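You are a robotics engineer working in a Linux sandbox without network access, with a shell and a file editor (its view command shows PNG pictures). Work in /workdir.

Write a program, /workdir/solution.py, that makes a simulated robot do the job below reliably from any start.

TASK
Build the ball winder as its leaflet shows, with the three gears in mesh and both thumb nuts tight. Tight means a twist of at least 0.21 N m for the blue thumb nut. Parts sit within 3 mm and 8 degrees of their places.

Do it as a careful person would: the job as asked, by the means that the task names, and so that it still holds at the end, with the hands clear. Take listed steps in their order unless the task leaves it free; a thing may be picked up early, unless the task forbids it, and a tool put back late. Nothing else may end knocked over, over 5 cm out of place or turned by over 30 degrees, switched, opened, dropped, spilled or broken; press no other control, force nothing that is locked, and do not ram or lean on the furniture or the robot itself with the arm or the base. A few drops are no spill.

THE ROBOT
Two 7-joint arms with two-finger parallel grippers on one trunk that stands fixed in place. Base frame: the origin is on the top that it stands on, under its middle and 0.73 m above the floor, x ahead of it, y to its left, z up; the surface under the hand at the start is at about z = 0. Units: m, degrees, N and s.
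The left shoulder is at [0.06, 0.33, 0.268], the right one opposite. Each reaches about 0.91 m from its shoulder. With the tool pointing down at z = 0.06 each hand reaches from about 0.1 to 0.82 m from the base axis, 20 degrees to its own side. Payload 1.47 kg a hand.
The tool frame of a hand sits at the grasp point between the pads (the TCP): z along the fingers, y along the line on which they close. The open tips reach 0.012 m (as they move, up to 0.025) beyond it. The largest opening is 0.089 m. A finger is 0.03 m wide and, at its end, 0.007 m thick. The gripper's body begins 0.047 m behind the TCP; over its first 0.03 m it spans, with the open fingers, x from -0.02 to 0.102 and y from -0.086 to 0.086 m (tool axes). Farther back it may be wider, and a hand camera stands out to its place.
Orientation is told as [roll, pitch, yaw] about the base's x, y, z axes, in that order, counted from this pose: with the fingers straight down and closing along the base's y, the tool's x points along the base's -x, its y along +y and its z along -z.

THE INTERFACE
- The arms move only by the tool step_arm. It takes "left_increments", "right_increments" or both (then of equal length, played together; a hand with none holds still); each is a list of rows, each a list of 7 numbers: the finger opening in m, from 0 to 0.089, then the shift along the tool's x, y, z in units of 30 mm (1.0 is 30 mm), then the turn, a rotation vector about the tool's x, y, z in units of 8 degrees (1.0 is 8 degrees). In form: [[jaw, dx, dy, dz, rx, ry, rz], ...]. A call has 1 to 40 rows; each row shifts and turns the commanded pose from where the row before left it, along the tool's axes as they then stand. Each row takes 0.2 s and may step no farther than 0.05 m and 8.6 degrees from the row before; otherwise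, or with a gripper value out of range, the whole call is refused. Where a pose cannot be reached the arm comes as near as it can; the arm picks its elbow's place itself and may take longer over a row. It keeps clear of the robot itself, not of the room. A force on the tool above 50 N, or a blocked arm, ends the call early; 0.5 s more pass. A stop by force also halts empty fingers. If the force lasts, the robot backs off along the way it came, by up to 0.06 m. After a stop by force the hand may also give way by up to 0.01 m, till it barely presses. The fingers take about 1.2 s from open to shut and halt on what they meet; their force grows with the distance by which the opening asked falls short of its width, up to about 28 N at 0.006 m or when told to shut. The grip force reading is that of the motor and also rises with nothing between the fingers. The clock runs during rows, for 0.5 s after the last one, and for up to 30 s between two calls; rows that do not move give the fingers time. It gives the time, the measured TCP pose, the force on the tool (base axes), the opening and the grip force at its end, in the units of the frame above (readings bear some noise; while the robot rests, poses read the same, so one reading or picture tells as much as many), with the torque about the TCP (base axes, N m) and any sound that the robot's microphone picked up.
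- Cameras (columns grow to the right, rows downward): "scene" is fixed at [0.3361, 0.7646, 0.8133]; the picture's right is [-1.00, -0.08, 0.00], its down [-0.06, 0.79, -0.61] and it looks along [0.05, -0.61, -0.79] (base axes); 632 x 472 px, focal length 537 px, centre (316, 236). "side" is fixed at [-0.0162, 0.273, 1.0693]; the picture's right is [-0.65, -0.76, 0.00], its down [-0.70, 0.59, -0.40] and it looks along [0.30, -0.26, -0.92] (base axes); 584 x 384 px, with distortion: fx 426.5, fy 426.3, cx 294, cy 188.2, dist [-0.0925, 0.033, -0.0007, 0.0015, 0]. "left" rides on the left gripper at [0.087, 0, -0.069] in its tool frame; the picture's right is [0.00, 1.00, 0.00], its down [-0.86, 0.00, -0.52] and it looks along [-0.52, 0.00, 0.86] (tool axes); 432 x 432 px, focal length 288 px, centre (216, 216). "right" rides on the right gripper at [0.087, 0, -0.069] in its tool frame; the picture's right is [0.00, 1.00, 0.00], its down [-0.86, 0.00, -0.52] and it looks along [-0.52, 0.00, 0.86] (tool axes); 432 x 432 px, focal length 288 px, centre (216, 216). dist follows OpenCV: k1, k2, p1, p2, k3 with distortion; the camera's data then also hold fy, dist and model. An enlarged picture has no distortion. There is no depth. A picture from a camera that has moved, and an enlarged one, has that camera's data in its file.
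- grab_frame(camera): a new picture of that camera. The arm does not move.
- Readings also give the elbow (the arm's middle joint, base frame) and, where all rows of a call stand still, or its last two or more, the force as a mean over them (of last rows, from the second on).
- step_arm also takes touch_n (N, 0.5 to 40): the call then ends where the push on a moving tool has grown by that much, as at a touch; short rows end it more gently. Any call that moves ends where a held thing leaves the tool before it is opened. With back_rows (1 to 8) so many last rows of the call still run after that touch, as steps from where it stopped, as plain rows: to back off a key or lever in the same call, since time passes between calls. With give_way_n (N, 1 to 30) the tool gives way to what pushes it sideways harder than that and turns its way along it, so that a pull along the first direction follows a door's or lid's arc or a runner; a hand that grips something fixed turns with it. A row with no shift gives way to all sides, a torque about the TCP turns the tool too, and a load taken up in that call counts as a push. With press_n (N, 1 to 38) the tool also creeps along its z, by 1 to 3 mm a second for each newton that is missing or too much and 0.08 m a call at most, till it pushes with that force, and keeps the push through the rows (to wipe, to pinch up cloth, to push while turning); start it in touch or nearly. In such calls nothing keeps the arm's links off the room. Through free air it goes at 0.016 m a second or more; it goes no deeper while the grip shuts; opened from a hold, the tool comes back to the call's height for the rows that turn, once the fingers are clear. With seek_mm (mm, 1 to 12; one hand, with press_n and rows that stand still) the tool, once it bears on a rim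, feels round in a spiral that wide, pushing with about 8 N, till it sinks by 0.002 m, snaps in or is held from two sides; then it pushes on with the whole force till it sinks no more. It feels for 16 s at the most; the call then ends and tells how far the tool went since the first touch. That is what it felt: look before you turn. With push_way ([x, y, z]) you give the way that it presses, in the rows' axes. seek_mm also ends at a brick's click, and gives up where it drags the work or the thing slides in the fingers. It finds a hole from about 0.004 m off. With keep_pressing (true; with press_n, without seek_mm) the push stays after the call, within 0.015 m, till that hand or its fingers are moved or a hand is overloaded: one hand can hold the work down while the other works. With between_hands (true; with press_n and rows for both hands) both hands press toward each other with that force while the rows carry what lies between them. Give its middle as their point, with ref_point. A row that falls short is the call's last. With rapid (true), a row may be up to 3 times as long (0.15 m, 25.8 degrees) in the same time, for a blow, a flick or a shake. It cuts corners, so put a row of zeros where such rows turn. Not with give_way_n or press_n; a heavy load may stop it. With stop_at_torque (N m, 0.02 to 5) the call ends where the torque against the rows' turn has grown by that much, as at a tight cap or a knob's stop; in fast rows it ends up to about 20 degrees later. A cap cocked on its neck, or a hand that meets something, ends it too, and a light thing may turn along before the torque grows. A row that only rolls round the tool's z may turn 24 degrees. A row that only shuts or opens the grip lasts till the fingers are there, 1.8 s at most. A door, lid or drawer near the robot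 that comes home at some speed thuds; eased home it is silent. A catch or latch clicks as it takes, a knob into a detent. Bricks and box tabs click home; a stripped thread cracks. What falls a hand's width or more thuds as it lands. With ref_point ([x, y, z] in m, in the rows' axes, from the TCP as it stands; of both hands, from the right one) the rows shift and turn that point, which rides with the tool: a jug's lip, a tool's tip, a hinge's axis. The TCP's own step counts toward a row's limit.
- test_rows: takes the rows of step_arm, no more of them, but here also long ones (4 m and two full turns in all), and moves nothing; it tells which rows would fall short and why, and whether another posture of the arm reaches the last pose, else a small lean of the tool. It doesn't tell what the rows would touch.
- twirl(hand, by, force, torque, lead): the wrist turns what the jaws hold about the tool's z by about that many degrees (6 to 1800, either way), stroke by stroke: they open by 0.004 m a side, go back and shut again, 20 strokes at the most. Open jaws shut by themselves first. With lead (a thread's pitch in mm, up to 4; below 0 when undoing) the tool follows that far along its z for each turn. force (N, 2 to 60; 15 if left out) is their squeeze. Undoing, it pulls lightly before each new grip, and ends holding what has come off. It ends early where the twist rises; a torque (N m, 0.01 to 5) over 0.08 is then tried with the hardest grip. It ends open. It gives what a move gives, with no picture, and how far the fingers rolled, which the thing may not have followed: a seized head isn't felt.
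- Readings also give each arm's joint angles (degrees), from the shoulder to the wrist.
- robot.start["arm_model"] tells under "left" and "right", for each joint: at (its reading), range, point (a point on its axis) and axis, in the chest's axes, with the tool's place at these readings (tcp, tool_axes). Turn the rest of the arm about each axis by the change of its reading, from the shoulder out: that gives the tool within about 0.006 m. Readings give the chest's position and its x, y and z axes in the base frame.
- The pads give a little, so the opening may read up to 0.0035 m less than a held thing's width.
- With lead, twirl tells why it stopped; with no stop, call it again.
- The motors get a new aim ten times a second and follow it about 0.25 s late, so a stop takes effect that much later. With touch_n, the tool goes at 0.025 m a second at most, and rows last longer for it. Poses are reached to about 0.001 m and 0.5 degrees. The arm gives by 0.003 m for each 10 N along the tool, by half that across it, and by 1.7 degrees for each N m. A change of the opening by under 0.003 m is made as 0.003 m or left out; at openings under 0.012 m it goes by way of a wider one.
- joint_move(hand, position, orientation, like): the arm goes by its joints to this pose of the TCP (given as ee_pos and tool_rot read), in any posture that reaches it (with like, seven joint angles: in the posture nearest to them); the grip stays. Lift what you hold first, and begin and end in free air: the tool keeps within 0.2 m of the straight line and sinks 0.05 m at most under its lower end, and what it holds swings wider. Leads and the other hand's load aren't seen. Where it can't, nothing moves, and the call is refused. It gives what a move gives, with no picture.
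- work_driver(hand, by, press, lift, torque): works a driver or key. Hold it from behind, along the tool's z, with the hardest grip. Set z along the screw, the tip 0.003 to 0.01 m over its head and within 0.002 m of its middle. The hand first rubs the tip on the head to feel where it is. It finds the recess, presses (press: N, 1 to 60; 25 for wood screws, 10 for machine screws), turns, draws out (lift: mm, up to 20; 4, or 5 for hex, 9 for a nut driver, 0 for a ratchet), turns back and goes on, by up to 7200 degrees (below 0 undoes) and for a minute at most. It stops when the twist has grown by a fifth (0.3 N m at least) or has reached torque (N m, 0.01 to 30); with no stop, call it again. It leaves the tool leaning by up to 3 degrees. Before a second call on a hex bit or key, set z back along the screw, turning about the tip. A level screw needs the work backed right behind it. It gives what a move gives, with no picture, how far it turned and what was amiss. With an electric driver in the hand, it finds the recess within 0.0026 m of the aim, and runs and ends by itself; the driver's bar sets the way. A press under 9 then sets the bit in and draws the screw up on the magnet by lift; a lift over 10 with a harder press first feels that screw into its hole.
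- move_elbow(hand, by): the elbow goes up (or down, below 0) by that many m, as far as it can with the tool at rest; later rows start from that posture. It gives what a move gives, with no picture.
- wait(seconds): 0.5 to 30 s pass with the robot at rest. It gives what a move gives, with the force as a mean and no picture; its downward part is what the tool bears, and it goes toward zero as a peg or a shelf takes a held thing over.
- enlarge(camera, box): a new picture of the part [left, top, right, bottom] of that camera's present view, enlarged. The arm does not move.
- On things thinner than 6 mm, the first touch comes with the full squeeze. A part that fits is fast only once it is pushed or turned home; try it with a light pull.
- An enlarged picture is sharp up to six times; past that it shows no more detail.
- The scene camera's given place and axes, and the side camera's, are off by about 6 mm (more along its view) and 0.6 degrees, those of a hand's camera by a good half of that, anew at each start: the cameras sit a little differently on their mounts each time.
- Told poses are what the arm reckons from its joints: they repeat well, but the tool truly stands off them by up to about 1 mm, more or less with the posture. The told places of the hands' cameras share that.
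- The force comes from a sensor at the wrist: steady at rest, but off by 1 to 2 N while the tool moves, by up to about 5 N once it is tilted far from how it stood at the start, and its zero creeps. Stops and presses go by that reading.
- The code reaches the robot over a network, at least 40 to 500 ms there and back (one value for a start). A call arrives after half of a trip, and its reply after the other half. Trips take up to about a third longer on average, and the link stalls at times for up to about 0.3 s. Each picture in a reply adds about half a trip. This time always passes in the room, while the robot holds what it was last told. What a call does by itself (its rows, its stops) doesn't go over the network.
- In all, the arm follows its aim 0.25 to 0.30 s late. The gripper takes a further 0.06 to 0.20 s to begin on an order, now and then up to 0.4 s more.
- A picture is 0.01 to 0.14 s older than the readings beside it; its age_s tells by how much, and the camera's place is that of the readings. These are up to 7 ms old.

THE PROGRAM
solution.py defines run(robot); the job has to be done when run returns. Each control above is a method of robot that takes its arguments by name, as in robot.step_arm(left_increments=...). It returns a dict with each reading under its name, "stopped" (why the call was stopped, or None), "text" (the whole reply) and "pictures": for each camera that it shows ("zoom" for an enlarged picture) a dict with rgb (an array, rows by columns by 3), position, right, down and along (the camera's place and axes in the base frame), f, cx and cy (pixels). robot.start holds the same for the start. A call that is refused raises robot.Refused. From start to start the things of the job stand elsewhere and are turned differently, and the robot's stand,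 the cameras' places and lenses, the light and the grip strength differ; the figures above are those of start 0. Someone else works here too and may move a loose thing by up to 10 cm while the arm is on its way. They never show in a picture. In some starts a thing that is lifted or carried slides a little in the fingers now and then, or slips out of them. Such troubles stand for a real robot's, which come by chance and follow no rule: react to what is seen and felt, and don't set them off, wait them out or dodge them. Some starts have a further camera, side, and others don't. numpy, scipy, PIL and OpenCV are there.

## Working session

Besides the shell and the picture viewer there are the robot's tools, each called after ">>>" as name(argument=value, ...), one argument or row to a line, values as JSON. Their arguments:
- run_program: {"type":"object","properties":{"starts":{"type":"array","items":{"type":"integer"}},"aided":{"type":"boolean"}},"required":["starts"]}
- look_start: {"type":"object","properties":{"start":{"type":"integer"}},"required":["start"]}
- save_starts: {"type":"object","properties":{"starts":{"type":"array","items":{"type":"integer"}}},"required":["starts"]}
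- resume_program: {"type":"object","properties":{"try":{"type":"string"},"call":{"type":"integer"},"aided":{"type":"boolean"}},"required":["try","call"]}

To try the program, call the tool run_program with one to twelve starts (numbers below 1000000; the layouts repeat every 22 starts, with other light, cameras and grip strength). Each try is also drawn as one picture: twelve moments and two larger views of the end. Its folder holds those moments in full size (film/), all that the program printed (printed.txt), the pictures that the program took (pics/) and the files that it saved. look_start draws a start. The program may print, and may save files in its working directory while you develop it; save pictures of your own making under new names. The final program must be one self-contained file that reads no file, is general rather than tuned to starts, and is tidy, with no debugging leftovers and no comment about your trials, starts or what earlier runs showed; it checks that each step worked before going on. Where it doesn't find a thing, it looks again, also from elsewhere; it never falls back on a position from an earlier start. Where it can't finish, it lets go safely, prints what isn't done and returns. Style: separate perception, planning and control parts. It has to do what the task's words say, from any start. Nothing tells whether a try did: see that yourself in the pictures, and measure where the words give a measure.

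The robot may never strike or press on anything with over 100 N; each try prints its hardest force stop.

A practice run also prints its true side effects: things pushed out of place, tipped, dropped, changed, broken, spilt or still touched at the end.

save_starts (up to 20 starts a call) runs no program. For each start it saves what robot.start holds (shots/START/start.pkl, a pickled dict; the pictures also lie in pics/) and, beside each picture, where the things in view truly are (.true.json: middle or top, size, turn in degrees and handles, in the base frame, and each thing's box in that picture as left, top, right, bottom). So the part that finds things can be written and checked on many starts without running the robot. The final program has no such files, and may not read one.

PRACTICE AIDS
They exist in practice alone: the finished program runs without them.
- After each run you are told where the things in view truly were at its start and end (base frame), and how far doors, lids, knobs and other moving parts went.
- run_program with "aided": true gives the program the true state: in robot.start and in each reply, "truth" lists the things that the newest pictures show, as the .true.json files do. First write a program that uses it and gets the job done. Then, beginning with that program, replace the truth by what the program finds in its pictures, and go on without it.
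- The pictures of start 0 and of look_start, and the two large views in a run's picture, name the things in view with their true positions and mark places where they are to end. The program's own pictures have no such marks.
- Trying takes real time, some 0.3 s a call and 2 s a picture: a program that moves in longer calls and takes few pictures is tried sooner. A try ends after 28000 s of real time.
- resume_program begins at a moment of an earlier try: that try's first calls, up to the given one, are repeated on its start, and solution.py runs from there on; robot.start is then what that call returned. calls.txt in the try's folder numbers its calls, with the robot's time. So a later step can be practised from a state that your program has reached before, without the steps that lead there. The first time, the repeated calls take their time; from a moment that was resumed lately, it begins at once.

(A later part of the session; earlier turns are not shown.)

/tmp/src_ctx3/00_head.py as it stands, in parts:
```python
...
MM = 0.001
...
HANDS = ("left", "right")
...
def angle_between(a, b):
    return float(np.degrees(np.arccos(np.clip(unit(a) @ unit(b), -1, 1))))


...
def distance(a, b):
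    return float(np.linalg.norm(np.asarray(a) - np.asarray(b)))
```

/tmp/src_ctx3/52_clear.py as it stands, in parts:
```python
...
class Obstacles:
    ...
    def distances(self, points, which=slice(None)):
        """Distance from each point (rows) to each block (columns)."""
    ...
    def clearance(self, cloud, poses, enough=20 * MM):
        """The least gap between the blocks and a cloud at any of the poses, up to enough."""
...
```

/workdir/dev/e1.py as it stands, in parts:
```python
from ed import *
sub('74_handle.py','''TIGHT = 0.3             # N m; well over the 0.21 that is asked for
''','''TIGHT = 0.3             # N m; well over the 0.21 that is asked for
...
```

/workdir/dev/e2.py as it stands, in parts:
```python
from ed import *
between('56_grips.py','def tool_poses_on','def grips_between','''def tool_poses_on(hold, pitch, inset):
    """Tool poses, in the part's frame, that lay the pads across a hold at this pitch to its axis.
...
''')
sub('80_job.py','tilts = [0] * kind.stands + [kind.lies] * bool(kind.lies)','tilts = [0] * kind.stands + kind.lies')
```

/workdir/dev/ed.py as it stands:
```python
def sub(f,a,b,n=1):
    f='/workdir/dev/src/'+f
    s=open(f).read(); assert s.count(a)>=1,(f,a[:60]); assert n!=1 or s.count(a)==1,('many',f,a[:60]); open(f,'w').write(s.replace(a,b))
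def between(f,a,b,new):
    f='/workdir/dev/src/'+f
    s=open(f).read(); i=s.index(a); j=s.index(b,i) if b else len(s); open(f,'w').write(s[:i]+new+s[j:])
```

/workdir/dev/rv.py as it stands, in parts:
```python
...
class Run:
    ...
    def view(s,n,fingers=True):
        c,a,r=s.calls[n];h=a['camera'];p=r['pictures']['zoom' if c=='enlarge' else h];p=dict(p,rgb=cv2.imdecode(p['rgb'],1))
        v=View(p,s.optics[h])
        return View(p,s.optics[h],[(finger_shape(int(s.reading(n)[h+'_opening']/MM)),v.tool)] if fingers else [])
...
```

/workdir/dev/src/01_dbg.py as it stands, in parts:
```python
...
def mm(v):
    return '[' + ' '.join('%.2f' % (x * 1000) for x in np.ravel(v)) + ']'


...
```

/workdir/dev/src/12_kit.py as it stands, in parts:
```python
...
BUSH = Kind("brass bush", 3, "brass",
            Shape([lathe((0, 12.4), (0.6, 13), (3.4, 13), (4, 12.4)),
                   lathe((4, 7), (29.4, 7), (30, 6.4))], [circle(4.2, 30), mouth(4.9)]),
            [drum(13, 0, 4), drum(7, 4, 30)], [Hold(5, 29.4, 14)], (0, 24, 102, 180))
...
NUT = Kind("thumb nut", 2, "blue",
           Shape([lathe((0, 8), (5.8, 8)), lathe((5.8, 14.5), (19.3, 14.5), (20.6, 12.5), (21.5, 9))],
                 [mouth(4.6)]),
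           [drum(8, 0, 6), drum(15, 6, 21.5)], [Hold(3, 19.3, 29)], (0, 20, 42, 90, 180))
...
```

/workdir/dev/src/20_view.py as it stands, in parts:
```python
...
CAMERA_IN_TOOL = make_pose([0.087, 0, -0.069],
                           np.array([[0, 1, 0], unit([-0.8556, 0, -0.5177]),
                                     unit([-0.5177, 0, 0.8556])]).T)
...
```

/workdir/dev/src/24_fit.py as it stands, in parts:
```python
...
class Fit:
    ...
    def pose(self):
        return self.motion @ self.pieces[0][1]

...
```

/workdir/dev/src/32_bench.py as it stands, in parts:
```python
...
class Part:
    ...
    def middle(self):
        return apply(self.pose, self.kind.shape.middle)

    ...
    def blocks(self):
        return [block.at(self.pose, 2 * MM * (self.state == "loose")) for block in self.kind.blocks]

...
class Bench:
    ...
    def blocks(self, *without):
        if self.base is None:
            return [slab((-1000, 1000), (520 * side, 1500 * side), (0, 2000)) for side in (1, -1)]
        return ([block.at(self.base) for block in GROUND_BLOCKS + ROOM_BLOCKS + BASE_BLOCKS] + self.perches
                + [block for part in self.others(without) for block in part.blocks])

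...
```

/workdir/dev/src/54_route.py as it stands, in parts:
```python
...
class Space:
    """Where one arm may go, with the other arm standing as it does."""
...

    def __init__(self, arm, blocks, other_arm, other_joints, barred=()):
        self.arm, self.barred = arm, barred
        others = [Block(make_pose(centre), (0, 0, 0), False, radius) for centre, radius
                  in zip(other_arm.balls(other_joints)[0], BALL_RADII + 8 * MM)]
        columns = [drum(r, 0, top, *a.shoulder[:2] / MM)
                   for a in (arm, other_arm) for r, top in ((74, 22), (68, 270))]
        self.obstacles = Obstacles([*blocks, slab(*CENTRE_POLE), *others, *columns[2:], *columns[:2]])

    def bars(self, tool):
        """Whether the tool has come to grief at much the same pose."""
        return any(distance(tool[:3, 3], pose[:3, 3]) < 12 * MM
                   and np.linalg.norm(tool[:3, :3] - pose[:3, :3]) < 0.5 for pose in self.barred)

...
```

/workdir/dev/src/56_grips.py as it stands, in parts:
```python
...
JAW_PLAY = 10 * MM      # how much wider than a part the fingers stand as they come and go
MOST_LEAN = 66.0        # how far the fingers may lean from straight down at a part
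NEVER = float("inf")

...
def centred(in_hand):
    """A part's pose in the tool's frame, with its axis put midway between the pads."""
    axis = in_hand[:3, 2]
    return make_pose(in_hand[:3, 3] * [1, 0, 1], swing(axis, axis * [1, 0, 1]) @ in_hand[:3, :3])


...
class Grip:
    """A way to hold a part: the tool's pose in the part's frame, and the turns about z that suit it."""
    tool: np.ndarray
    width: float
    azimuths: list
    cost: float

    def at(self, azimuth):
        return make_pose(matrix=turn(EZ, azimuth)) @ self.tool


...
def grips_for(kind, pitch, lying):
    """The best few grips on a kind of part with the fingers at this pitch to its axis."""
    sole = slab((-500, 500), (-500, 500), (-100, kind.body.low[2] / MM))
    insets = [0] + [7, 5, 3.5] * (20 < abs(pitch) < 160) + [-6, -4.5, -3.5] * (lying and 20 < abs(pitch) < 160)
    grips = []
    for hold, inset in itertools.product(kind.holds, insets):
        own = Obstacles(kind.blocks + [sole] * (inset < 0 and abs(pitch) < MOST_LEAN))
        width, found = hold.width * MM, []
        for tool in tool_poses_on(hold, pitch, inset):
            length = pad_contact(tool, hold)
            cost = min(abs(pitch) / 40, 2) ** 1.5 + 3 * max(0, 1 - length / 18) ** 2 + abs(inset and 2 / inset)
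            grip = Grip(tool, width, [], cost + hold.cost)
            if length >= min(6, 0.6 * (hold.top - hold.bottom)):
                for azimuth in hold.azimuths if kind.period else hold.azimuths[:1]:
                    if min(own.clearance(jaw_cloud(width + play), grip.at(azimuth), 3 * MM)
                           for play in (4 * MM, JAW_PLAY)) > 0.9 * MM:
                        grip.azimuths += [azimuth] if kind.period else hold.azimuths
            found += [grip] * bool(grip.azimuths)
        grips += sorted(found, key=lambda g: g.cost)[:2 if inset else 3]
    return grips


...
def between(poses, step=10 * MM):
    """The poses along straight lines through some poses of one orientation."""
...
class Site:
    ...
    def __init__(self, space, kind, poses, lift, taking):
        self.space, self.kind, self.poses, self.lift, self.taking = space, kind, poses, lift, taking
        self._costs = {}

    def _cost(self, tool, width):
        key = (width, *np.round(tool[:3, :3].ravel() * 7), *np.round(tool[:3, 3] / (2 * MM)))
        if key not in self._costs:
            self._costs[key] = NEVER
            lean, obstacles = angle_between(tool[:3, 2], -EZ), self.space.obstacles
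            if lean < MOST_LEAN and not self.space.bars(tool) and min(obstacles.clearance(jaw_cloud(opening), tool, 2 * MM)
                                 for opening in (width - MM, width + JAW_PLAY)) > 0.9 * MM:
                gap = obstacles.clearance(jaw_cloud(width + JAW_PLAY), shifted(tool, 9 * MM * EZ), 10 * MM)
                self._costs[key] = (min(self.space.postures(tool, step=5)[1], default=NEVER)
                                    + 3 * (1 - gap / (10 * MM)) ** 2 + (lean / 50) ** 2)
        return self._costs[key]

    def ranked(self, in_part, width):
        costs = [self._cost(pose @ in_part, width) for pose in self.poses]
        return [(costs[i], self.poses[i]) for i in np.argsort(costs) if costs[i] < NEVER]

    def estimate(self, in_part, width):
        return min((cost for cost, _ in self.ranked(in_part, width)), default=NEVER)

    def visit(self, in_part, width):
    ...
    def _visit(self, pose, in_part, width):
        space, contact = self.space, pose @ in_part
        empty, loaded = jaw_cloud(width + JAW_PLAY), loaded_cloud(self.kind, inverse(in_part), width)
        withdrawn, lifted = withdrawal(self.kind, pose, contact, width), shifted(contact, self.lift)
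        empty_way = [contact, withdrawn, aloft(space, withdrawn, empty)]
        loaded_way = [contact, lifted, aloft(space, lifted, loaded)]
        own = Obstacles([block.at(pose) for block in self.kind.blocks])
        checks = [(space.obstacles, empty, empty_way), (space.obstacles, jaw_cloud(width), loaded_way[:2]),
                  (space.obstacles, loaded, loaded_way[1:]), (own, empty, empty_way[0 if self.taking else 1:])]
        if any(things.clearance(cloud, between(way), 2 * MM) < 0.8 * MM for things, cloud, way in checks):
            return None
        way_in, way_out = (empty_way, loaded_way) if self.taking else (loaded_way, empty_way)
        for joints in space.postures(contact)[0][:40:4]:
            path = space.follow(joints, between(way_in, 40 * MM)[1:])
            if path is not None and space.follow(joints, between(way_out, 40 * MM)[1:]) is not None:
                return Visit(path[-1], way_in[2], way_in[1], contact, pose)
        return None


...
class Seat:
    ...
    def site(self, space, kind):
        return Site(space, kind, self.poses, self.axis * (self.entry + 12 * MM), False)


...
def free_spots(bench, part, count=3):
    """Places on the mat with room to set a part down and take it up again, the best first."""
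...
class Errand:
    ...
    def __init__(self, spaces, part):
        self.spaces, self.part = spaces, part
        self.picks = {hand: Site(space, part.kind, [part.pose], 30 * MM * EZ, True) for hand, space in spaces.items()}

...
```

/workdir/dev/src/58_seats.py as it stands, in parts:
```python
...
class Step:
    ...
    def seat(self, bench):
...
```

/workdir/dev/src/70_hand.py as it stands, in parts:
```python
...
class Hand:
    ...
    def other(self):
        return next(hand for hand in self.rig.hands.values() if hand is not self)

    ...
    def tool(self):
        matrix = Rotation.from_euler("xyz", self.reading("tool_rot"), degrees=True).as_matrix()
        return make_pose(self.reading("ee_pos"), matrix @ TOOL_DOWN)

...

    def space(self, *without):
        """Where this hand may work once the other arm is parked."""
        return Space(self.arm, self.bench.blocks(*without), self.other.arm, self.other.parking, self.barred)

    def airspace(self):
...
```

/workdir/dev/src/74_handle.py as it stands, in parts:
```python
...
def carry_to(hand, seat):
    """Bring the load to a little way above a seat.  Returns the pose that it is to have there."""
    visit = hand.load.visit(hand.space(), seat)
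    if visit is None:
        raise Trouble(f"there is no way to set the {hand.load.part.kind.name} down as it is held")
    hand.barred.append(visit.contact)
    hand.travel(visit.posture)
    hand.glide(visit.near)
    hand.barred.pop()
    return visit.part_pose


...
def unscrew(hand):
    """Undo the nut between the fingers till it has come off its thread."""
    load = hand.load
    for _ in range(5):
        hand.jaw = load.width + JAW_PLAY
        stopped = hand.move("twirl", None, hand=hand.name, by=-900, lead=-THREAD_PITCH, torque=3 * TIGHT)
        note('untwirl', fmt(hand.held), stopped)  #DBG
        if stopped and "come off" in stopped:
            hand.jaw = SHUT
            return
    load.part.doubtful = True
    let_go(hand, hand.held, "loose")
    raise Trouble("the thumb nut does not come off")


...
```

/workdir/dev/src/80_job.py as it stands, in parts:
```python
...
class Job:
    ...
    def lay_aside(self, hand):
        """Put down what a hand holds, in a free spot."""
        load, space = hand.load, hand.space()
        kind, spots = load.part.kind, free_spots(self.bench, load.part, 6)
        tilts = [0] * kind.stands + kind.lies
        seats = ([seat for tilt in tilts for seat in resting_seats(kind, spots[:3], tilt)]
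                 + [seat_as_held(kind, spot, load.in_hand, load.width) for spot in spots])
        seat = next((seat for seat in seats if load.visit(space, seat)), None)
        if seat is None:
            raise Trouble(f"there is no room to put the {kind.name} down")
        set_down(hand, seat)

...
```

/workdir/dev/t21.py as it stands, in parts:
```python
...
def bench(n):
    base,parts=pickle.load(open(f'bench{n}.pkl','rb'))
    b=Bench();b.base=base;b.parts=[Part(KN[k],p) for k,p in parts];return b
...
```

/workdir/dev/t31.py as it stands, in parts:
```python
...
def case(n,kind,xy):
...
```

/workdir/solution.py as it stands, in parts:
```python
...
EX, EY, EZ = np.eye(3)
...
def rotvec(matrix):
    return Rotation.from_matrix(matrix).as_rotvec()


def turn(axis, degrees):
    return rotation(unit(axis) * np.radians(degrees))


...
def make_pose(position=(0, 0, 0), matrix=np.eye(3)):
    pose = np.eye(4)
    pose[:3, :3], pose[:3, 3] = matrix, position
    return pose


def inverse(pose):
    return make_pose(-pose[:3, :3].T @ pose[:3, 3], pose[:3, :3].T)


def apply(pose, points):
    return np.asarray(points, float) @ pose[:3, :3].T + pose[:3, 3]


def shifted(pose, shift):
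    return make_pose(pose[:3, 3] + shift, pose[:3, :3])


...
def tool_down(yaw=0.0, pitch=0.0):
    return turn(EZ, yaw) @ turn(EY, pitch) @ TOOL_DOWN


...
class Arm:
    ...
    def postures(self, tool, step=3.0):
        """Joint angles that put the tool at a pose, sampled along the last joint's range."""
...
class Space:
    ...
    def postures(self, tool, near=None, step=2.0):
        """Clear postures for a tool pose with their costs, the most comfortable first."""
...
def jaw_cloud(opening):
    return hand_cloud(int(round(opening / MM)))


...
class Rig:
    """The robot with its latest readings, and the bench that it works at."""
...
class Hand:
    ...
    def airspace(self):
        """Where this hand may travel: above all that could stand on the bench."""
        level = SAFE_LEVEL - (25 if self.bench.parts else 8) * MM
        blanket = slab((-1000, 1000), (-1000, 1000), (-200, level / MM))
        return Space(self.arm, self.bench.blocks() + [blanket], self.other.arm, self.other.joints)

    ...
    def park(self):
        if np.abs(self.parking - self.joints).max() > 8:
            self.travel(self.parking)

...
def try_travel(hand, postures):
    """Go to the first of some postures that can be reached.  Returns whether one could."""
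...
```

```bash
cd /workdir/dev; cat > t36.py <<'EOF'
from t31 import *
for c in ((121,BUSH,(165,271)),(131,NUT,(175,-357))):
    b,part,sp=case(*c)
    for h in HANDS:
        n=len(sp[h].obstacles.blocks)
        print(h,n,[(i,mm(bl.pose[:3,3]),round(bl.padding*1000)) for i,bl in enumerate(sp[h].obstacles.blocks) if distance(bl.pose[:2,3],part.middle[:2])<0.12 and bl.pose[2,3]<0.3])
EOF
OMP_NUM_THREADS=1 python3 t36.py | cut -c1-420; cat src/50_arm.py | sed -n 1,40p
```

```text
== 121 brass bush (164.84 271.74 12.06) tilt 100.79@167 yaw -18.28
-165 0 {'left': {}, 'right': {}}
-150 1 {'left': {'hit0': 8}, 'right': {'hit0': 8}}
-135 6 {'left': {'hit80': 18, 'hit1': 24, 'hit0': 12}, 'right': {'hit78': 18, 'hit1': 24, 'hit0': 12}}
-120 6 {'left': {'hit81': 12, 'hit1': 25, 'hit0': 6, 'hit80': 11}, 'right': {'hit79': 12, 'hit1': 25, 'hit0': 6, 'hit78': 11}}
-105 14 {'left': {'hit81': 70, 'hit1': 55, 'hit80': 1}, 'right': {'hit79': 57, 'hit1': 55, 'hit50': 13, 'hit78': 1}}
-90 15 {'left': {'hit81': 105, 'hit1': 30}, 'right': {'hit79': 105, 'hit1': 30}}
-75 15 {'left': {'hit81': 120, 'hit1': 15}, 'right': {'hit79': 120, 'hit1': 15}}
-60 9 {'left': {'hit81': 63}, 'right': {'hit79': 63}}
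-45 15 {'left': {'hit81': 75}, 'right': {'hit79': 75}}
45 15 {'left': {'hit81': 75}, 'right': {'hit79': 75}}
60 13 {'left': {'hit81': 91}, 'right': {'hit79': 91}}
75 15 {'left': {'hit1': 15, 'hit81': 120}, 'right': {'hit1': 15, 'hit79': 120}}
90 15 {'left': {'hit1': 30, 'hit81': 105}, 'right': {'hit1': 30, 'hit79': 105}}
105 15 {'left': {'hit1': 44, 'hit81': 90, 'hit80': 1}, 'right': {'hit1': 44, 'hit79': 90, 'hit78': 1}}
120 6 {'left': {'hit1': 16, 'hit81': 30, 'hit0': 6, 'hit80': 2}, 'right': {'hit1': 16, 'hit79': 30, 'hit0': 6, 'hit78': 2}}
135 6 {'left': {'hit1': 22, 'hit81': 18, 'hit0': 12, 'hit80': 2}, 'right': {'hit1': 22, 'hit79': 18, 'hit0': 12, 'hit78': 2}}
150 0 {'left': {}, 'right': {}}
165 0 {'left': {}, 'right': {}}
left 82 [(80, '[60.10 329.90 11.00]', 0), (81, '[60.10 329.90 135.00]', 0)]
right 82 [(49, '[60.10 329.90 267.90]', 62), (50, '[109.06 279.87 267.90]', 62), (78, '[60.10 329.90 11.00]', 0), (79, '[60.10 329.90 135.00]', 0)]
== 131 thumb nut (175.64 -356.22 13.54) tilt 86.25@177 yaw 169.38
-150 13 {'left': {'hit1': 39}, 'right': {'hit1': 39}}
-135 13 {'left': {'hit0': 89, 'hit47': 2}, 'right': {'hit0': 89, 'hit47': 2}}
-120 14 {'left': {'hit0': 34, 'hit1': 36, 'hit39': 19, 'posture': 9}, 'right': {'hit0': 34, 'hit1': 36, 'hit39': 19, 'follow': 9}}
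-105 15 {'left': {'hit39': 53, 'hit1': 74, 'way0': 4, 'posture': 4}, 'right': {'hit39': 53, 'hit1': 74, 'OK': 1, 'follow': 7}}
-90 15 {'left': {'hit79': 53, 'hit39': 22, 'hit1': 60}, 'right': {'hit81': 53, 'hit39': 22, 'hit1': 60}}
-75 15 {'left': {'hit79': 104, 'hit1': 30, 'hit0': 1}, 'right': {'hit81': 104, 'hit1': 30, 'hit0': 1}}
-60 8 {'left': {'hit79': 64, 'hit1': 8}, 'right': {'hit81': 64, 'hit1': 8}}
-45 7 {'left': {'hit79': 49}, 'right': {'hit81': 49}}
-30 7 {'left': {'hit79': 42}, 'right': {'hit81': 42}}
30 7 {'left': {'hit79': 42}, 'right': {'hit81': 42}}
45 7 {'left': {'hit79': 49}, 'right': {'hit81': 49}}
60 8 {'left': {'hit79': 72}, 'right': {'hit81': 72}}
75 15 {'left': {'hit1': 15, 'hit79': 120}, 'right': {'hit1': 15, 'hit81': 120}}
90 15 {'left': {'hit1': 30, 'hit79': 105}, 'right': {'hit1': 30, 'hit81': 105}}
105 15 {'left': {'hit1': 60, 'hit79': 74, 'hit39': 1}, 'right': {'hit1': 60, 'hit81': 74, 'hit39': 1}}
120 14 {'left': {'hit0': 34, 'hit1': 36, 'hit79': 6, 'hit39': 18, 'posture': 4}, 'right': {'hit0': 34, 'hit1': 36, 'hit81': 6, 'hit39': 18, 'follow': 4}}
135 13 {'left': {'hit0': 27, 'hit1': 40, 'hit47': 10, 'hit39': 12, 'hit46': 2}, 'right': {'hit0': 27, 'hit1': 40, 'hit47': 10, 'hit39': 12, 'hit46': 2}}
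150 13 {'left': {'hit0': 20, 'hit42': 6, 'hit46': 9, 'hit47': 4}, 'right': {'hit0': 20, 'hit42': 6, 'hit46': 9, 'hit47': 4}}
left 82 [(38, '[179.16 -308.79 7.50]', 2), (39, '[179.14 -308.77 33.00]', 2), (42, '[244.42 -319.67 17.92]', 2), (49, '[60.10 -330.10 267.90]', 62), (50, '[109.08 -280.09 267.90]', 62), (78, '[60.10 -330.10 11.00]', 0), (79, '[60.10 -330.10 135.00]', 0)]
right 82 [(38, '[179.16 -308.79 7.50]', 2), (39, '[179.14 -308.77 33.00]', 2), (42, '[244.42 -319.67 17.92]', 2), (80, '[60.10 -330.10 11.00]', 0), (81, '[60.10 -330.10 135.00]', 0)]


# =============================================================================
# PLANNING
# =============================================================================

TOOL_DOWN = np.diag([-1.0, 1.0, -1.0])


def tool_down(yaw=0.0, pitch=0.0):
    return turn(EZ, yaw) @ turn(EY, pitch) @ TOOL_DOWN


def turns_about(axis, radians):
    """A stack of rotation matrices about the y (1) or z (2) axis."""
    i, j = (axis + 1) % 3, (axis + 2) % 3
    out = np.zeros(np.shape(radians) + (3, 3))
    out[..., axis, axis] = 1
    out[..., i, i] = out[..., j, j] = np.cos(radians)
    out[..., j, i] = np.sin(radians)
    out[..., i, j] = -out[..., j, i]
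    return out


class Arm:
    """Kinematics of one arm.  Stretched upright, its joints turn about z and y by turns."""

    def __init__(self, model, chest):
        self.limits = np.array(model["range"], float)
        undo, points, axes = np.eye(4), [], []
        for point, axis, angle in zip(np.array(model["point"]), model["axis"], model["at"]):
            points.append(apply(undo, point) + chest)
            axes.append(undo[:3, :3] @ axis)
            undo = undo @ turned(np.eye(4), turn(axis, -angle), point)
        self.signs = np.sign(np.sum(axes, axis=1))
        self.shoulder, elbow, wrist = points[1], points[3], points[5]
        self.upper, self.fore = elbow - self.shoulder, wrist - elbow
        self.hand = apply(undo, model["tcp"]) + chest - wrist
        self.upright_tool = turn(EZ, 180)
```

```bash
cd /workdir/dev; cat build.py; cat > x_col.py <<'EOF'
def run(robot):
    rig=Rig(robot)
    for h in rig.hands.values(): h.park()
    for name,col in (('left',1),('right',1)):
        hand=rig.hands[name]
        C=np.array([0.06,0.33*col,0])
        if name=='right':
            rig.hands['left'].park()
        for hd,yaw,pitch in ((-32,-13,0),(-32,-13,-15),(-32,167,15),(-32,167,0),(0,0,0),(0,180,10),(0,90,0)):
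            d=turn(EZ,hd)@EX
            M=tool_down(yaw,pitch)
            first=make_pose(C+0.19*d+0.03*EZ,M)
            hi=shifted(first,0.2*EZ)
            sp=hand.airspace()
            ps=sp.postures(hi,hand.joints)[0]
            if not len(ps) or not try_travel(hand,ps[:1]): print(name,hd,yaw,pitch,'no posture'); continue
            poses=[first]+[shifted(first,-0.004*k*d) for k in range(1,34)]
            rows=[]
            for a,b in zip([hand.aim]+poses,poses):
                c=inverse(a)@b
                rows.append([0.024,*map(float,c[:3,3]/0.03),*map(float,np.degrees(rotvec(c[:3,:3]))/8)])
            r=robot.test_rows(**{name+'_increments':rows})
            cloud=jaw_cloud(0.024).fine
            gaps=[]
            for p in poses:
                q=apply(p,cloud)-C; gaps.append(int(1000*np.hypot(q[:,0],q[:,1])[q[:,2]<0.27].min()))
            print(name,hd,yaw,pitch,np.round(hand.joints),gaps); print('   ',r['text'][:330].replace('\n',' | '))
        hand.park()
EOF
python3 build.py x_col.py; tail -5 ../solution.py
```

```text
import glob,sys,os,re
final='--final' in sys.argv
files=[f for f in sorted(glob.glob('/workdir/dev/src/*.py')) if not (final and 'dbg' in f)]
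s=''.join(open(f).read() for f in files)
if final: s=''.join(l for l in s.splitlines(True) if not l.rstrip().endswith('#DBG'))
for extra in sys.argv[1:]:
    if extra!='--final': s+='\n\n'+open(extra).read()
compile(s,'solution.py','exec')
open('/workdir/solution.py','w').write(s)
            gaps=[]
            for p in poses:
                q=apply(p,cloud)-C; gaps.append(int(1000*np.hypot(q[:,0],q[:,1])[q[:,2]<0.27].min()))
            print(name,hd,yaw,pitch,np.round(hand.joints),gaps); print('   ',r['text'][:330].replace('\n',' | '))
        hand.park()
```

>>> run_program(
  starts=[11],
)

```text
start 11: the program ran to its end; ended at 86 s after 53 calls; force stops 0; side effects: none; picture: runs/025_start11/film.png
truly, at the start (base frame, m): flanged brass bush middle [0.151, 0.275, 0.01], turned -135.0 degrees; flanged brass bush middle [0.478, 0.216, 0.024], turned 49.0 degrees; flanged brass bush middle [0.386, 0.388, 0.024], turned -164.0 degrees; large crank gear middle [0.338, 0.3, 0.035], turned -91.0 degrees; white idler gear middle [0.509, 0.428, 0.022], turned -132.0 degrees; black spool gear middle [0.415, 0.457, 0.023], turned 9.0 degrees; steel axle washer middle [0.225, 0.13, 0.019], turned -90.0 degrees; steel axle washer middle [0.225, 0.07, 0.019], turned -90.0 degrees; crank grip middle [0.273, 0.416, 0.037], turned -42.0 degrees; slanted spool head middle [0.461, -0.224, 0.064], turned 109.0 degrees; spool disc middle [0.423, -0.386, 0.019], turned 4.0 degrees; winding spool middle [0.275, -0.214, 0.048], turned -36.0 degrees; wire yarn guide middle [0.335, -0.34, 0.08], turned -90.0 degrees; green tension post middle [0.485, -0.046, 0.035], turned -44.0 degrees; green tension post middle [0.509, -0.078, 0.035], turned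 172.0 degrees; blue thumb nut middle [0.192, -0.217, 0.02], turned 141.0 degrees
truly, at the end (base frame, m): flanged brass bush middle [0.151, 0.275, 0.01], turned -135.0 degrees; flanged brass bush middle [0.478, 0.216, 0.024], turned 49.0 degrees; flanged brass bush middle [0.386, 0.388, 0.024], turned -164.0 degrees; large crank gear middle [0.338, 0.3, 0.035], turned -91.0 degrees; white idler gear middle [0.509, 0.428, 0.022], turned -132.0 degrees; black spool gear middle [0.415, 0.457, 0.023], turned 9.0 degrees; steel axle washer middle [0.225, 0.13, 0.019], turned -90.0 degrees; steel axle washer middle [0.225, 0.07, 0.019], turned -90.0 degrees; crank grip middle [0.273, 0.416, 0.037], turned -42.0 degrees; slanted spool head middle [0.461, -0.224, 0.064], turned 109.0 degrees; spool disc middle [0.423, -0.386, 0.019], turned 4.0 degrees; winding spool middle [0.275, -0.214, 0.048], turned -36.0 degrees; wire yarn guide middle [0.335, -0.34, 0.08], turned -90.0 degrees; green tension post middle [0.485, -0.046, 0.035], turned -44.0 degrees; green tension post middle [0.509, -0.078, 0.035], turned 172.0 degrees; blue thumb nut middle [0.192, -0.217, 0.02], turned 141.0 degrees
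49.   85. -144.  157.   37.  103.  -30.] [130, 126, 122, 118, 114, 110, 106, 102, 98, 94, 90, 86, 82, 78, 74, 70, 66, 62, 58, 54, 50, 46, 42, 38, 34, 30, 26, 22, 18, 14, 10, 6, 2, 2]
    left hand would fall short: row 1, 2, 3, 4, 5, 6, 7, 8, 9, 10, 11, 12, 13, 14, 15, 16, 17, 18, 19, 20, 21, 22, 23, 24, 25, 26, 27, 28, 29, 30, 31, 32, 33, 34 (row 1: the arm would meet the robot's body; short by 0.061 m and 0.0 degrees; no clear posture reaches the last pose from here)
left 0 0 0 [ 129.   77. -148.  158.   31.   96.  140.] [80, 76, 72, 68, 64, 60, 56, 52, 48, 44, 40, 36, 32, 28, 24, 20, 16, 12, 8, 4, 1, 1, 1, 1, 1, 2, 1, 1, 1, 1, 2, 2, 1, 0]
    left hand would fall short: row 1, 2, 3, 4, 5, 6, 7, 8, 9, 10, 11, 12, 13, 14, 15, 16, 17, 18, 19, 20, 21, 22, 23, 24, 25, 26, 27, 28, 29, 30, 31, 32, 33, 34 (row 1: the arm would meet the robot's body; short by 0.048 m and 0.0 degrees; no clear posture reaches the last pose from here)
left 0 180 10 [ 117.   49. -150.  150. -149.  -69.  130.] [112, 108, 104, 100, 96, 92, 88, 84, 80, 76, 72, 68, 64, 60, 56, 52, 48, 44, 40, 36, 32, 28, 24, 20, 16, 12, 8, 5, 1, 0, 0, 1, 1, 0]
    left hand would fall short: row 11, 12, 13, 14, 15, 16, 17, 18, 19, 20, 21, 22, 23, 24, 25, 26, 27, 28, 29, 30, 31, 32, 33, 34 (row 11: the arm would meet the robot's body; short by 0.004 m and 0.0 degrees; no clear posture reaches the last pose from here)
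left 0 90 0 [ 102.   48. -136.  144. -148.  -77.   36.] [126, 122, 118, 114, 110, 106, 102, 98, 94, 90, 86, 82, 78, 74, 70, 66, 62, 58, 54, 50, 46, 42, 38, 34, 30, 26, 22, 18, 14, 10, 6, 2, 1, 1]
    left hand would fall short: row 8, 9, 10, 11, 12, 13, 14, 15, 16, 17, 18, 19, 20, 21, 22, 23, 24, 25, 26, 27, 28, 29, 30, 31, 32, 33, 34 (row 8: the arm would meet the robot's body; short by 0.005 m and 0.0 degrees; no clear posture reaches the last pose from here)
right -32 -13 0 no posture
right -32 -13 -15 no posture
right -32 167 15 no posture
right -32 167 0 [ 50.  24.  30.  88. -12.  71.  95.] [130, 126, 122, 118, 114, 110, 106, 102, 98, 94, 90, 86, 82, 78, 74, 70, 66, 62, 58, 54, 50, 46, 42, 38, 34, 30, 26, 22, 18, 14, 10, 6, 2, 2]
    right hand would fall short: row 1, 2, 3, 4, 5, 6, 7, 8, 9, 10, 11, 12, 13, 14, 15, 16, 17, 18, 19, 20, 21, 22, 23, 24, 25, 26, 27, 28, 29, 30, 31, 32, 33, 34 (row 1: the arm would meet the other arm; short by 0.165 m and 0.0 degrees; no clear posture reaches the last pose from here)
right 0 0 0 no posture
right 0 180 10 no posture
right 0 90 0 no posture
```

```bash
cd /workdir; cut -c1-330 runs/025_start11/printed.txt | sed 's/row \([0-9]*\), [0-9, ]*(/row \1.. (/' | head -12; sed -n 40,115p dev/src/50_arm.py
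```

```text
left -32 -13 0 [ 149.   84. -144.  157.   37.  103.  150.] [84, 80, 76, 73, 69, 65, 61, 58, 54, 50, 47, 43, 40, 37, 34, 31, 28, 26, 24, 23, 21, 20, 19, 17, 16, 15, 14, 13, 11, 10, 11, 13, 14, 12]
    left hand would fall short: row 1.. (row 1: the arm would meet the robot's body; short by 0.06 m and 0.0 degrees; no clear posture reaches the last pose from here)
left -32 -13 -15 [ 137.   64. -148.  154. -141.  -75.  -44.] [70, 66, 63, 59, 55, 52, 49, 46, 42, 40, 37, 34, 32, 31, 29, 28, 27, 25, 24, 23, 21, 20, 16, 13, 9, 6, 2, 0, 0, 1, 1, 0, 0, 0]
    left hand would fall short: row 1.. (row 1: the arm would meet the robot's body; short by 0.009 m and 0.0 degrees; no clear posture reaches the last pose from here)
left -32 167 15 [ 133.   66. -148.  155. -139.  -77.  132.] [101, 97, 93, 89, 85, 81, 77, 73, 69, 65, 61, 57, 53, 49, 45, 41, 37, 34, 30, 26, 22, 18, 15, 12, 8, 5, 1, 0, 1, 2, 0, 0, 1, 0]
    left hand would fall short: row 5.. (row 5: the arm would meet the robot's body; short by 0.004 m and 0.0 degrees; no clear posture reaches the last pose from here)
left -32 167 0 [ 149.   85. -144.  157.   37.  103.  -30.] [130, 126, 122, 118, 114, 110, 106, 102, 98, 94, 90, 86, 82, 78, 74, 70, 66, 62, 58, 54, 50, 46, 42, 38, 34, 30, 26, 22, 18, 14, 10, 6, 2, 2]
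    left hand would fall short: row 1.. (row 1: the arm would meet the robot's body; short by 0.061 m and 0.0 degrees; no clear posture reaches the last pose from here)
left 0 0 0 [ 129.   77. -148.  158.   31.   96.  140.] [80, 76, 72, 68, 64, 60, 56, 52, 48, 44, 40, 36, 32, 28, 24, 20, 16, 12, 8, 4, 1, 1, 1, 1, 1, 2, 1, 1, 1, 1, 2, 2, 1, 0]
    left hand would fall short: row 1.. (row 1: the arm would meet the robot's body; short by 0.048 m and 0.0 degrees; no clear posture reaches the last pose from here)
left 0 180 10 [ 117.   49. -150.  150. -149.  -69.  130.] [112, 108, 104, 100, 96, 92, 88, 84, 80, 76, 72, 68, 64, 60, 56, 52, 48, 44, 40, 36, 32, 28, 24, 20, 16, 12, 8, 5, 1, 0, 0, 1, 1, 0]
    left hand would fall short: row 11.. (row 11: the arm would meet the robot's body; short by 0.004 m and 0.0 degrees; no clear posture reaches the last pose from here)

    def links(self, joints):
        """Rotations of the seven links, and the elbow, wrist and TCP, for many postures."""
        angles = np.radians(np.atleast_2d(joints) * self.signs)
        frames = [turns_about(2, angles[:, 0])]
        for i in range(1, 7):
            frames.append(frames[-1] @ turns_about(1 if i % 2 else 2, angles[:, i]))
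        elbow = self.shoulder + frames[2] @ self.upper
        wrist = elbow + frames[3] @ self.fore
        return frames, elbow, wrist, wrist + frames[5] @ self.hand

    def tools(self, joints):
        frames, _, _, tcp = self.links(joints)
        poses = np.tile(np.eye(4), (len(tcp), 1, 1))
        poses[:, :3, :3], poses[:, :3, 3] = frames[6] @ self.upright_tool, tcp
        return poses

    def postures(self, tool, step=3.0):
        """Joint angles that put the tool at a pose, sampled along the last joint's range."""
        last = np.radians(np.arange(-171, 171.1, step))
        sixth = tool[:3, :3] @ self.upright_tool @ turns_about(2, -last)
        span = tool[:3, 3] - sixth @ self.hand - self.shoulder
        upper, fore = self.upper[[2, 0]] @ [1, 1j], self.fore[[2, 0]] @ [1, 1j]
        length = np.linalg.norm(span, axis=1)
        cosine = (length ** 2 - abs(upper) ** 2 - abs(fore) ** 2) / (2 * abs(upper) * abs(fore))
        bend = np.arccos(np.clip(cosine, -1, 1)) + np.angle(upper / fore)
        chord = upper * np.exp(-1j * bend) + fore
        local = np.einsum("nji,nj->ni", sixth, span)
        sine = local[:, 1] / np.where(abs(chord.imag) < 1e-9, 1e-9, chord.imag)
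        usable = (abs(cosine) < 1) & (abs(sine) < 1)
        last, sixth, bend, chord, local, sine = (
            np.concatenate([v[usable]] * 2) for v in (last, sixth, bend, chord, local, sine))
        roll = -np.arcsin(sine)
        roll[len(roll) // 2:] = np.pi - roll[len(roll) // 2:]
        nod = np.arctan2(chord.imag * np.cos(roll), chord.real) - np.arctan2(local[:, 0], local[:, 2])
        third = sixth @ turns_about(1, -nod) @ turns_about(2, -roll) @ turns_about(1, -bend)
        lift = np.arccos(np.clip(third[:, 2, 2], -1, 1))
        first = np.arctan2(third[:, 1, 2], third[:, 0, 2])
        twist = np.arctan2(third[:, 2, 1], -third[:, 2, 0])
        rest = [bend, roll, nod, last]
        joints = np.degrees(np.vstack([np.column_stack([first, lift, twist] + rest),
                                       np.column_stack([first + np.pi, -lift, twist + np.pi] + rest)]))
        centres = self.limits.mean(1)
        joints = wrap(joints * self.signs - centres) + centres
        return joints[self.slack(joints) > 2]

    def slack(self, joints):
        """Degrees left to the nearest joint limit."""
        return np.minimum(joints - self.limits[:, 0], self.limits[:, 1] - joints).min(-1)

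    def balls(self, joints):
        """Centres of the balls in LINK_BALLS, for many postures."""
        frames, elbow, wrist, tcp = self.links(joints)
        origins = [self.shoulder] * 3 + [elbow, wrist, wrist, tcp]
        frames[6] = frames[6] @ self.upright_tool
        mirror = np.array([1, self.signs[0], 1])
        return np.stack([origins[link] + frames[link] @ (centre * mirror)
                         for link, centre in zip(BALL_LINKS, BALL_CENTRES)], 1)


# Balls that enclose the right arm's links (the left is its mirror image):
# link, centre in the link's axes and radius, in mm.
LINK_BALLS = np.array([
    (0, 0, 0, 0, 54), (1, 0, 70, 0, 54), (1, 0, 70, 55, 54), (1, 0, 70, 115, 56),
    (1, 0, 5, 120, 52), (2, 0, 0, 180, 50), (2, 25, 0, 240, 52), (2, 52, 0, 293, 52),
    (3, 0, -70, 0, 52), (3, -40, -68, 40, 52), (3, -77, -65, 85, 52), (3, -77, 0, 90, 48),
    (3, -77, 0, 145, 46), (4, 0, 0, -150, 44), (4, 0, -45, -100, 40), (4, 0, -65, -50, 38),
    (4, 0, -58, 0, 44), (5, 0, 0, 0, 48), (5, -76, 0, -20, 48), (5, -76, 0, 40, 45),
    (6, 0, 0, -175, 46), (6, 0, 18, -122, 44), (6, 0, -18, -122, 44), (6, 0, 28, -72, 38),
    (6, 0, -28, -72, 38), (6, 92, 0, -81, 23), (6, -42, 0, -100, 26), (6, 0, 30, -8, 32),
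    (6, 0, -30, -8, 32)], float)
BALL_LINKS = LINK_BALLS[:, 0].astype(int)
BALL_CENTRES, BALL_RADII = LINK_BALLS[:, 1:4] * MM, LINK_BALLS[:, 4] * MM
BALL_PAIRS = np.array([(i, j) for i, j in itertools.combinations(range(len(LINK_BALLS)), 2)
                       if BALL_LINKS[j] - BALL_LINKS[i] >= 3
                       or (BALL_LINKS[i], BALL_LINKS[j]) == (4, 6) and LINK_BALLS[j, 3] > -150]).T
```

```bash
cd /workdir/dev; cat > e3.py <<'EOF'
from ed import *
between('56_grips.py','    def _cost(self','    def ranked','''    def _cost(self, tool, width):
        key = (width, *np.round(tool[:3, :3].ravel() * 7), *np.round(tool[:3, 3] / (2 * MM)))
        if key not in self._costs:
            self._costs[key] = self._rate(tool, width)
        return self._costs[key]

    def _rate(self, tool, width):
        """What it costs in comfort of the arm, room round the hand, lean, and the camera's view."""
        lean, obstacles = angle_between(tool[:3, 2], -EZ), self.space.obstacles
        if lean > MOST_LEAN or self.space.bars(tool) or any(
                obstacles.clearance(jaw_cloud(opening), tool, 2 * MM) < LEAST_GAP
                for opening in (width - MM, width + JAW_PLAY)):
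            return NEVER
        gap = obstacles.clearance(jaw_cloud(width + JAW_PLAY), shifted(tool, 9 * MM * EZ), 10 * MM)
        sight = apply(tool, np.linspace(CAMERA_IN_TOOL[:3, 3], 0, 8)) + self.lift / 2
        return (min(self.space.postures(tool, step=5)[1], default=NEVER) + 3 * (1 - gap / (10 * MM)) ** 2
                + (lean / 50) ** 2 + 2 * (obstacles.distances(sight).min() < 4 * MM))

''')
sub('56_grips.py','''NEVER = float("inf")''','''LEAST_GAP = 0.9 * MM    # between a hand and anything that it passes
NEVER = float("inf")''')
sub('56_grips.py','for play in (4 * MM, JAW_PLAY)) > 0.9 * MM:','for play in (4 * MM, JAW_PLAY)) > LEAST_GAP:')
sub('56_grips.py','2 * MM) < 0.8 * MM for things','2 * MM) < 0.9 * LEAST_GAP for things')
sub('54_route.py','''    def __init__(self, arm, blocks, other_arm, other_joints, barred=()):''','''    def __init__(self, arm, blocks, other_arm, other_joints, barred=(), leeway=0.0):''')
sub('54_route.py','''*columns[2:], *columns[:2]])
''','''*columns[2:], *columns[:2]])
        self.obstacles.padding -= leeway
''')
sub('70_hand.py','''    width: float

    def visit(self, space, seat):
        return seat.site(space, self.part.kind).visit(inverse(centred(self.in_hand)), self.width)
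''','''    width: float
''')
sub('70_hand.py','''    def space(self, *without):
        """Where this hand may work once the other arm is parked."""
        return Space(self.arm, self.bench.blocks(*without), self.other.arm, self.other.parking, self.barred)
''','''    def space(self, *without, leeway=0.0):
        """Where this hand may work once the other arm is parked."""
        return Space(self.arm, self.bench.blocks(*without), self.other.arm, self.other.parking, self.barred, leeway)

    def visit(self, seat):
        """A way to bring the load to a seat, if need be with less room than was planned, or None."""
        load = self.load
        sites = (seat.site(self.space(leeway=leeway), load.part.kind) for leeway in (0, 1.5 * MM))
        return next(filter(None, (site.visit(inverse(centred(load.in_hand)), load.width) for site in sites)), None)
''')
sub('74_handle.py','visit = hand.load.visit(hand.space(), seat)','visit = hand.visit(seat)')
sub('80_job.py','''        load, space = hand.load, hand.space()
        kind, spots = load.part.kind, free_spots(self.bench, load.part, 6)''','''        load = hand.load
        kind, spots = load.part.kind, free_spots(self.bench, load.part, 6)''')
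sub('80_job.py','next((seat for seat in seats if load.visit(space, seat)), None)','next(filter(hand.visit, seats), None)')
EOF
python3 e3.py; python3 build.py
```

```text
(no output)
```

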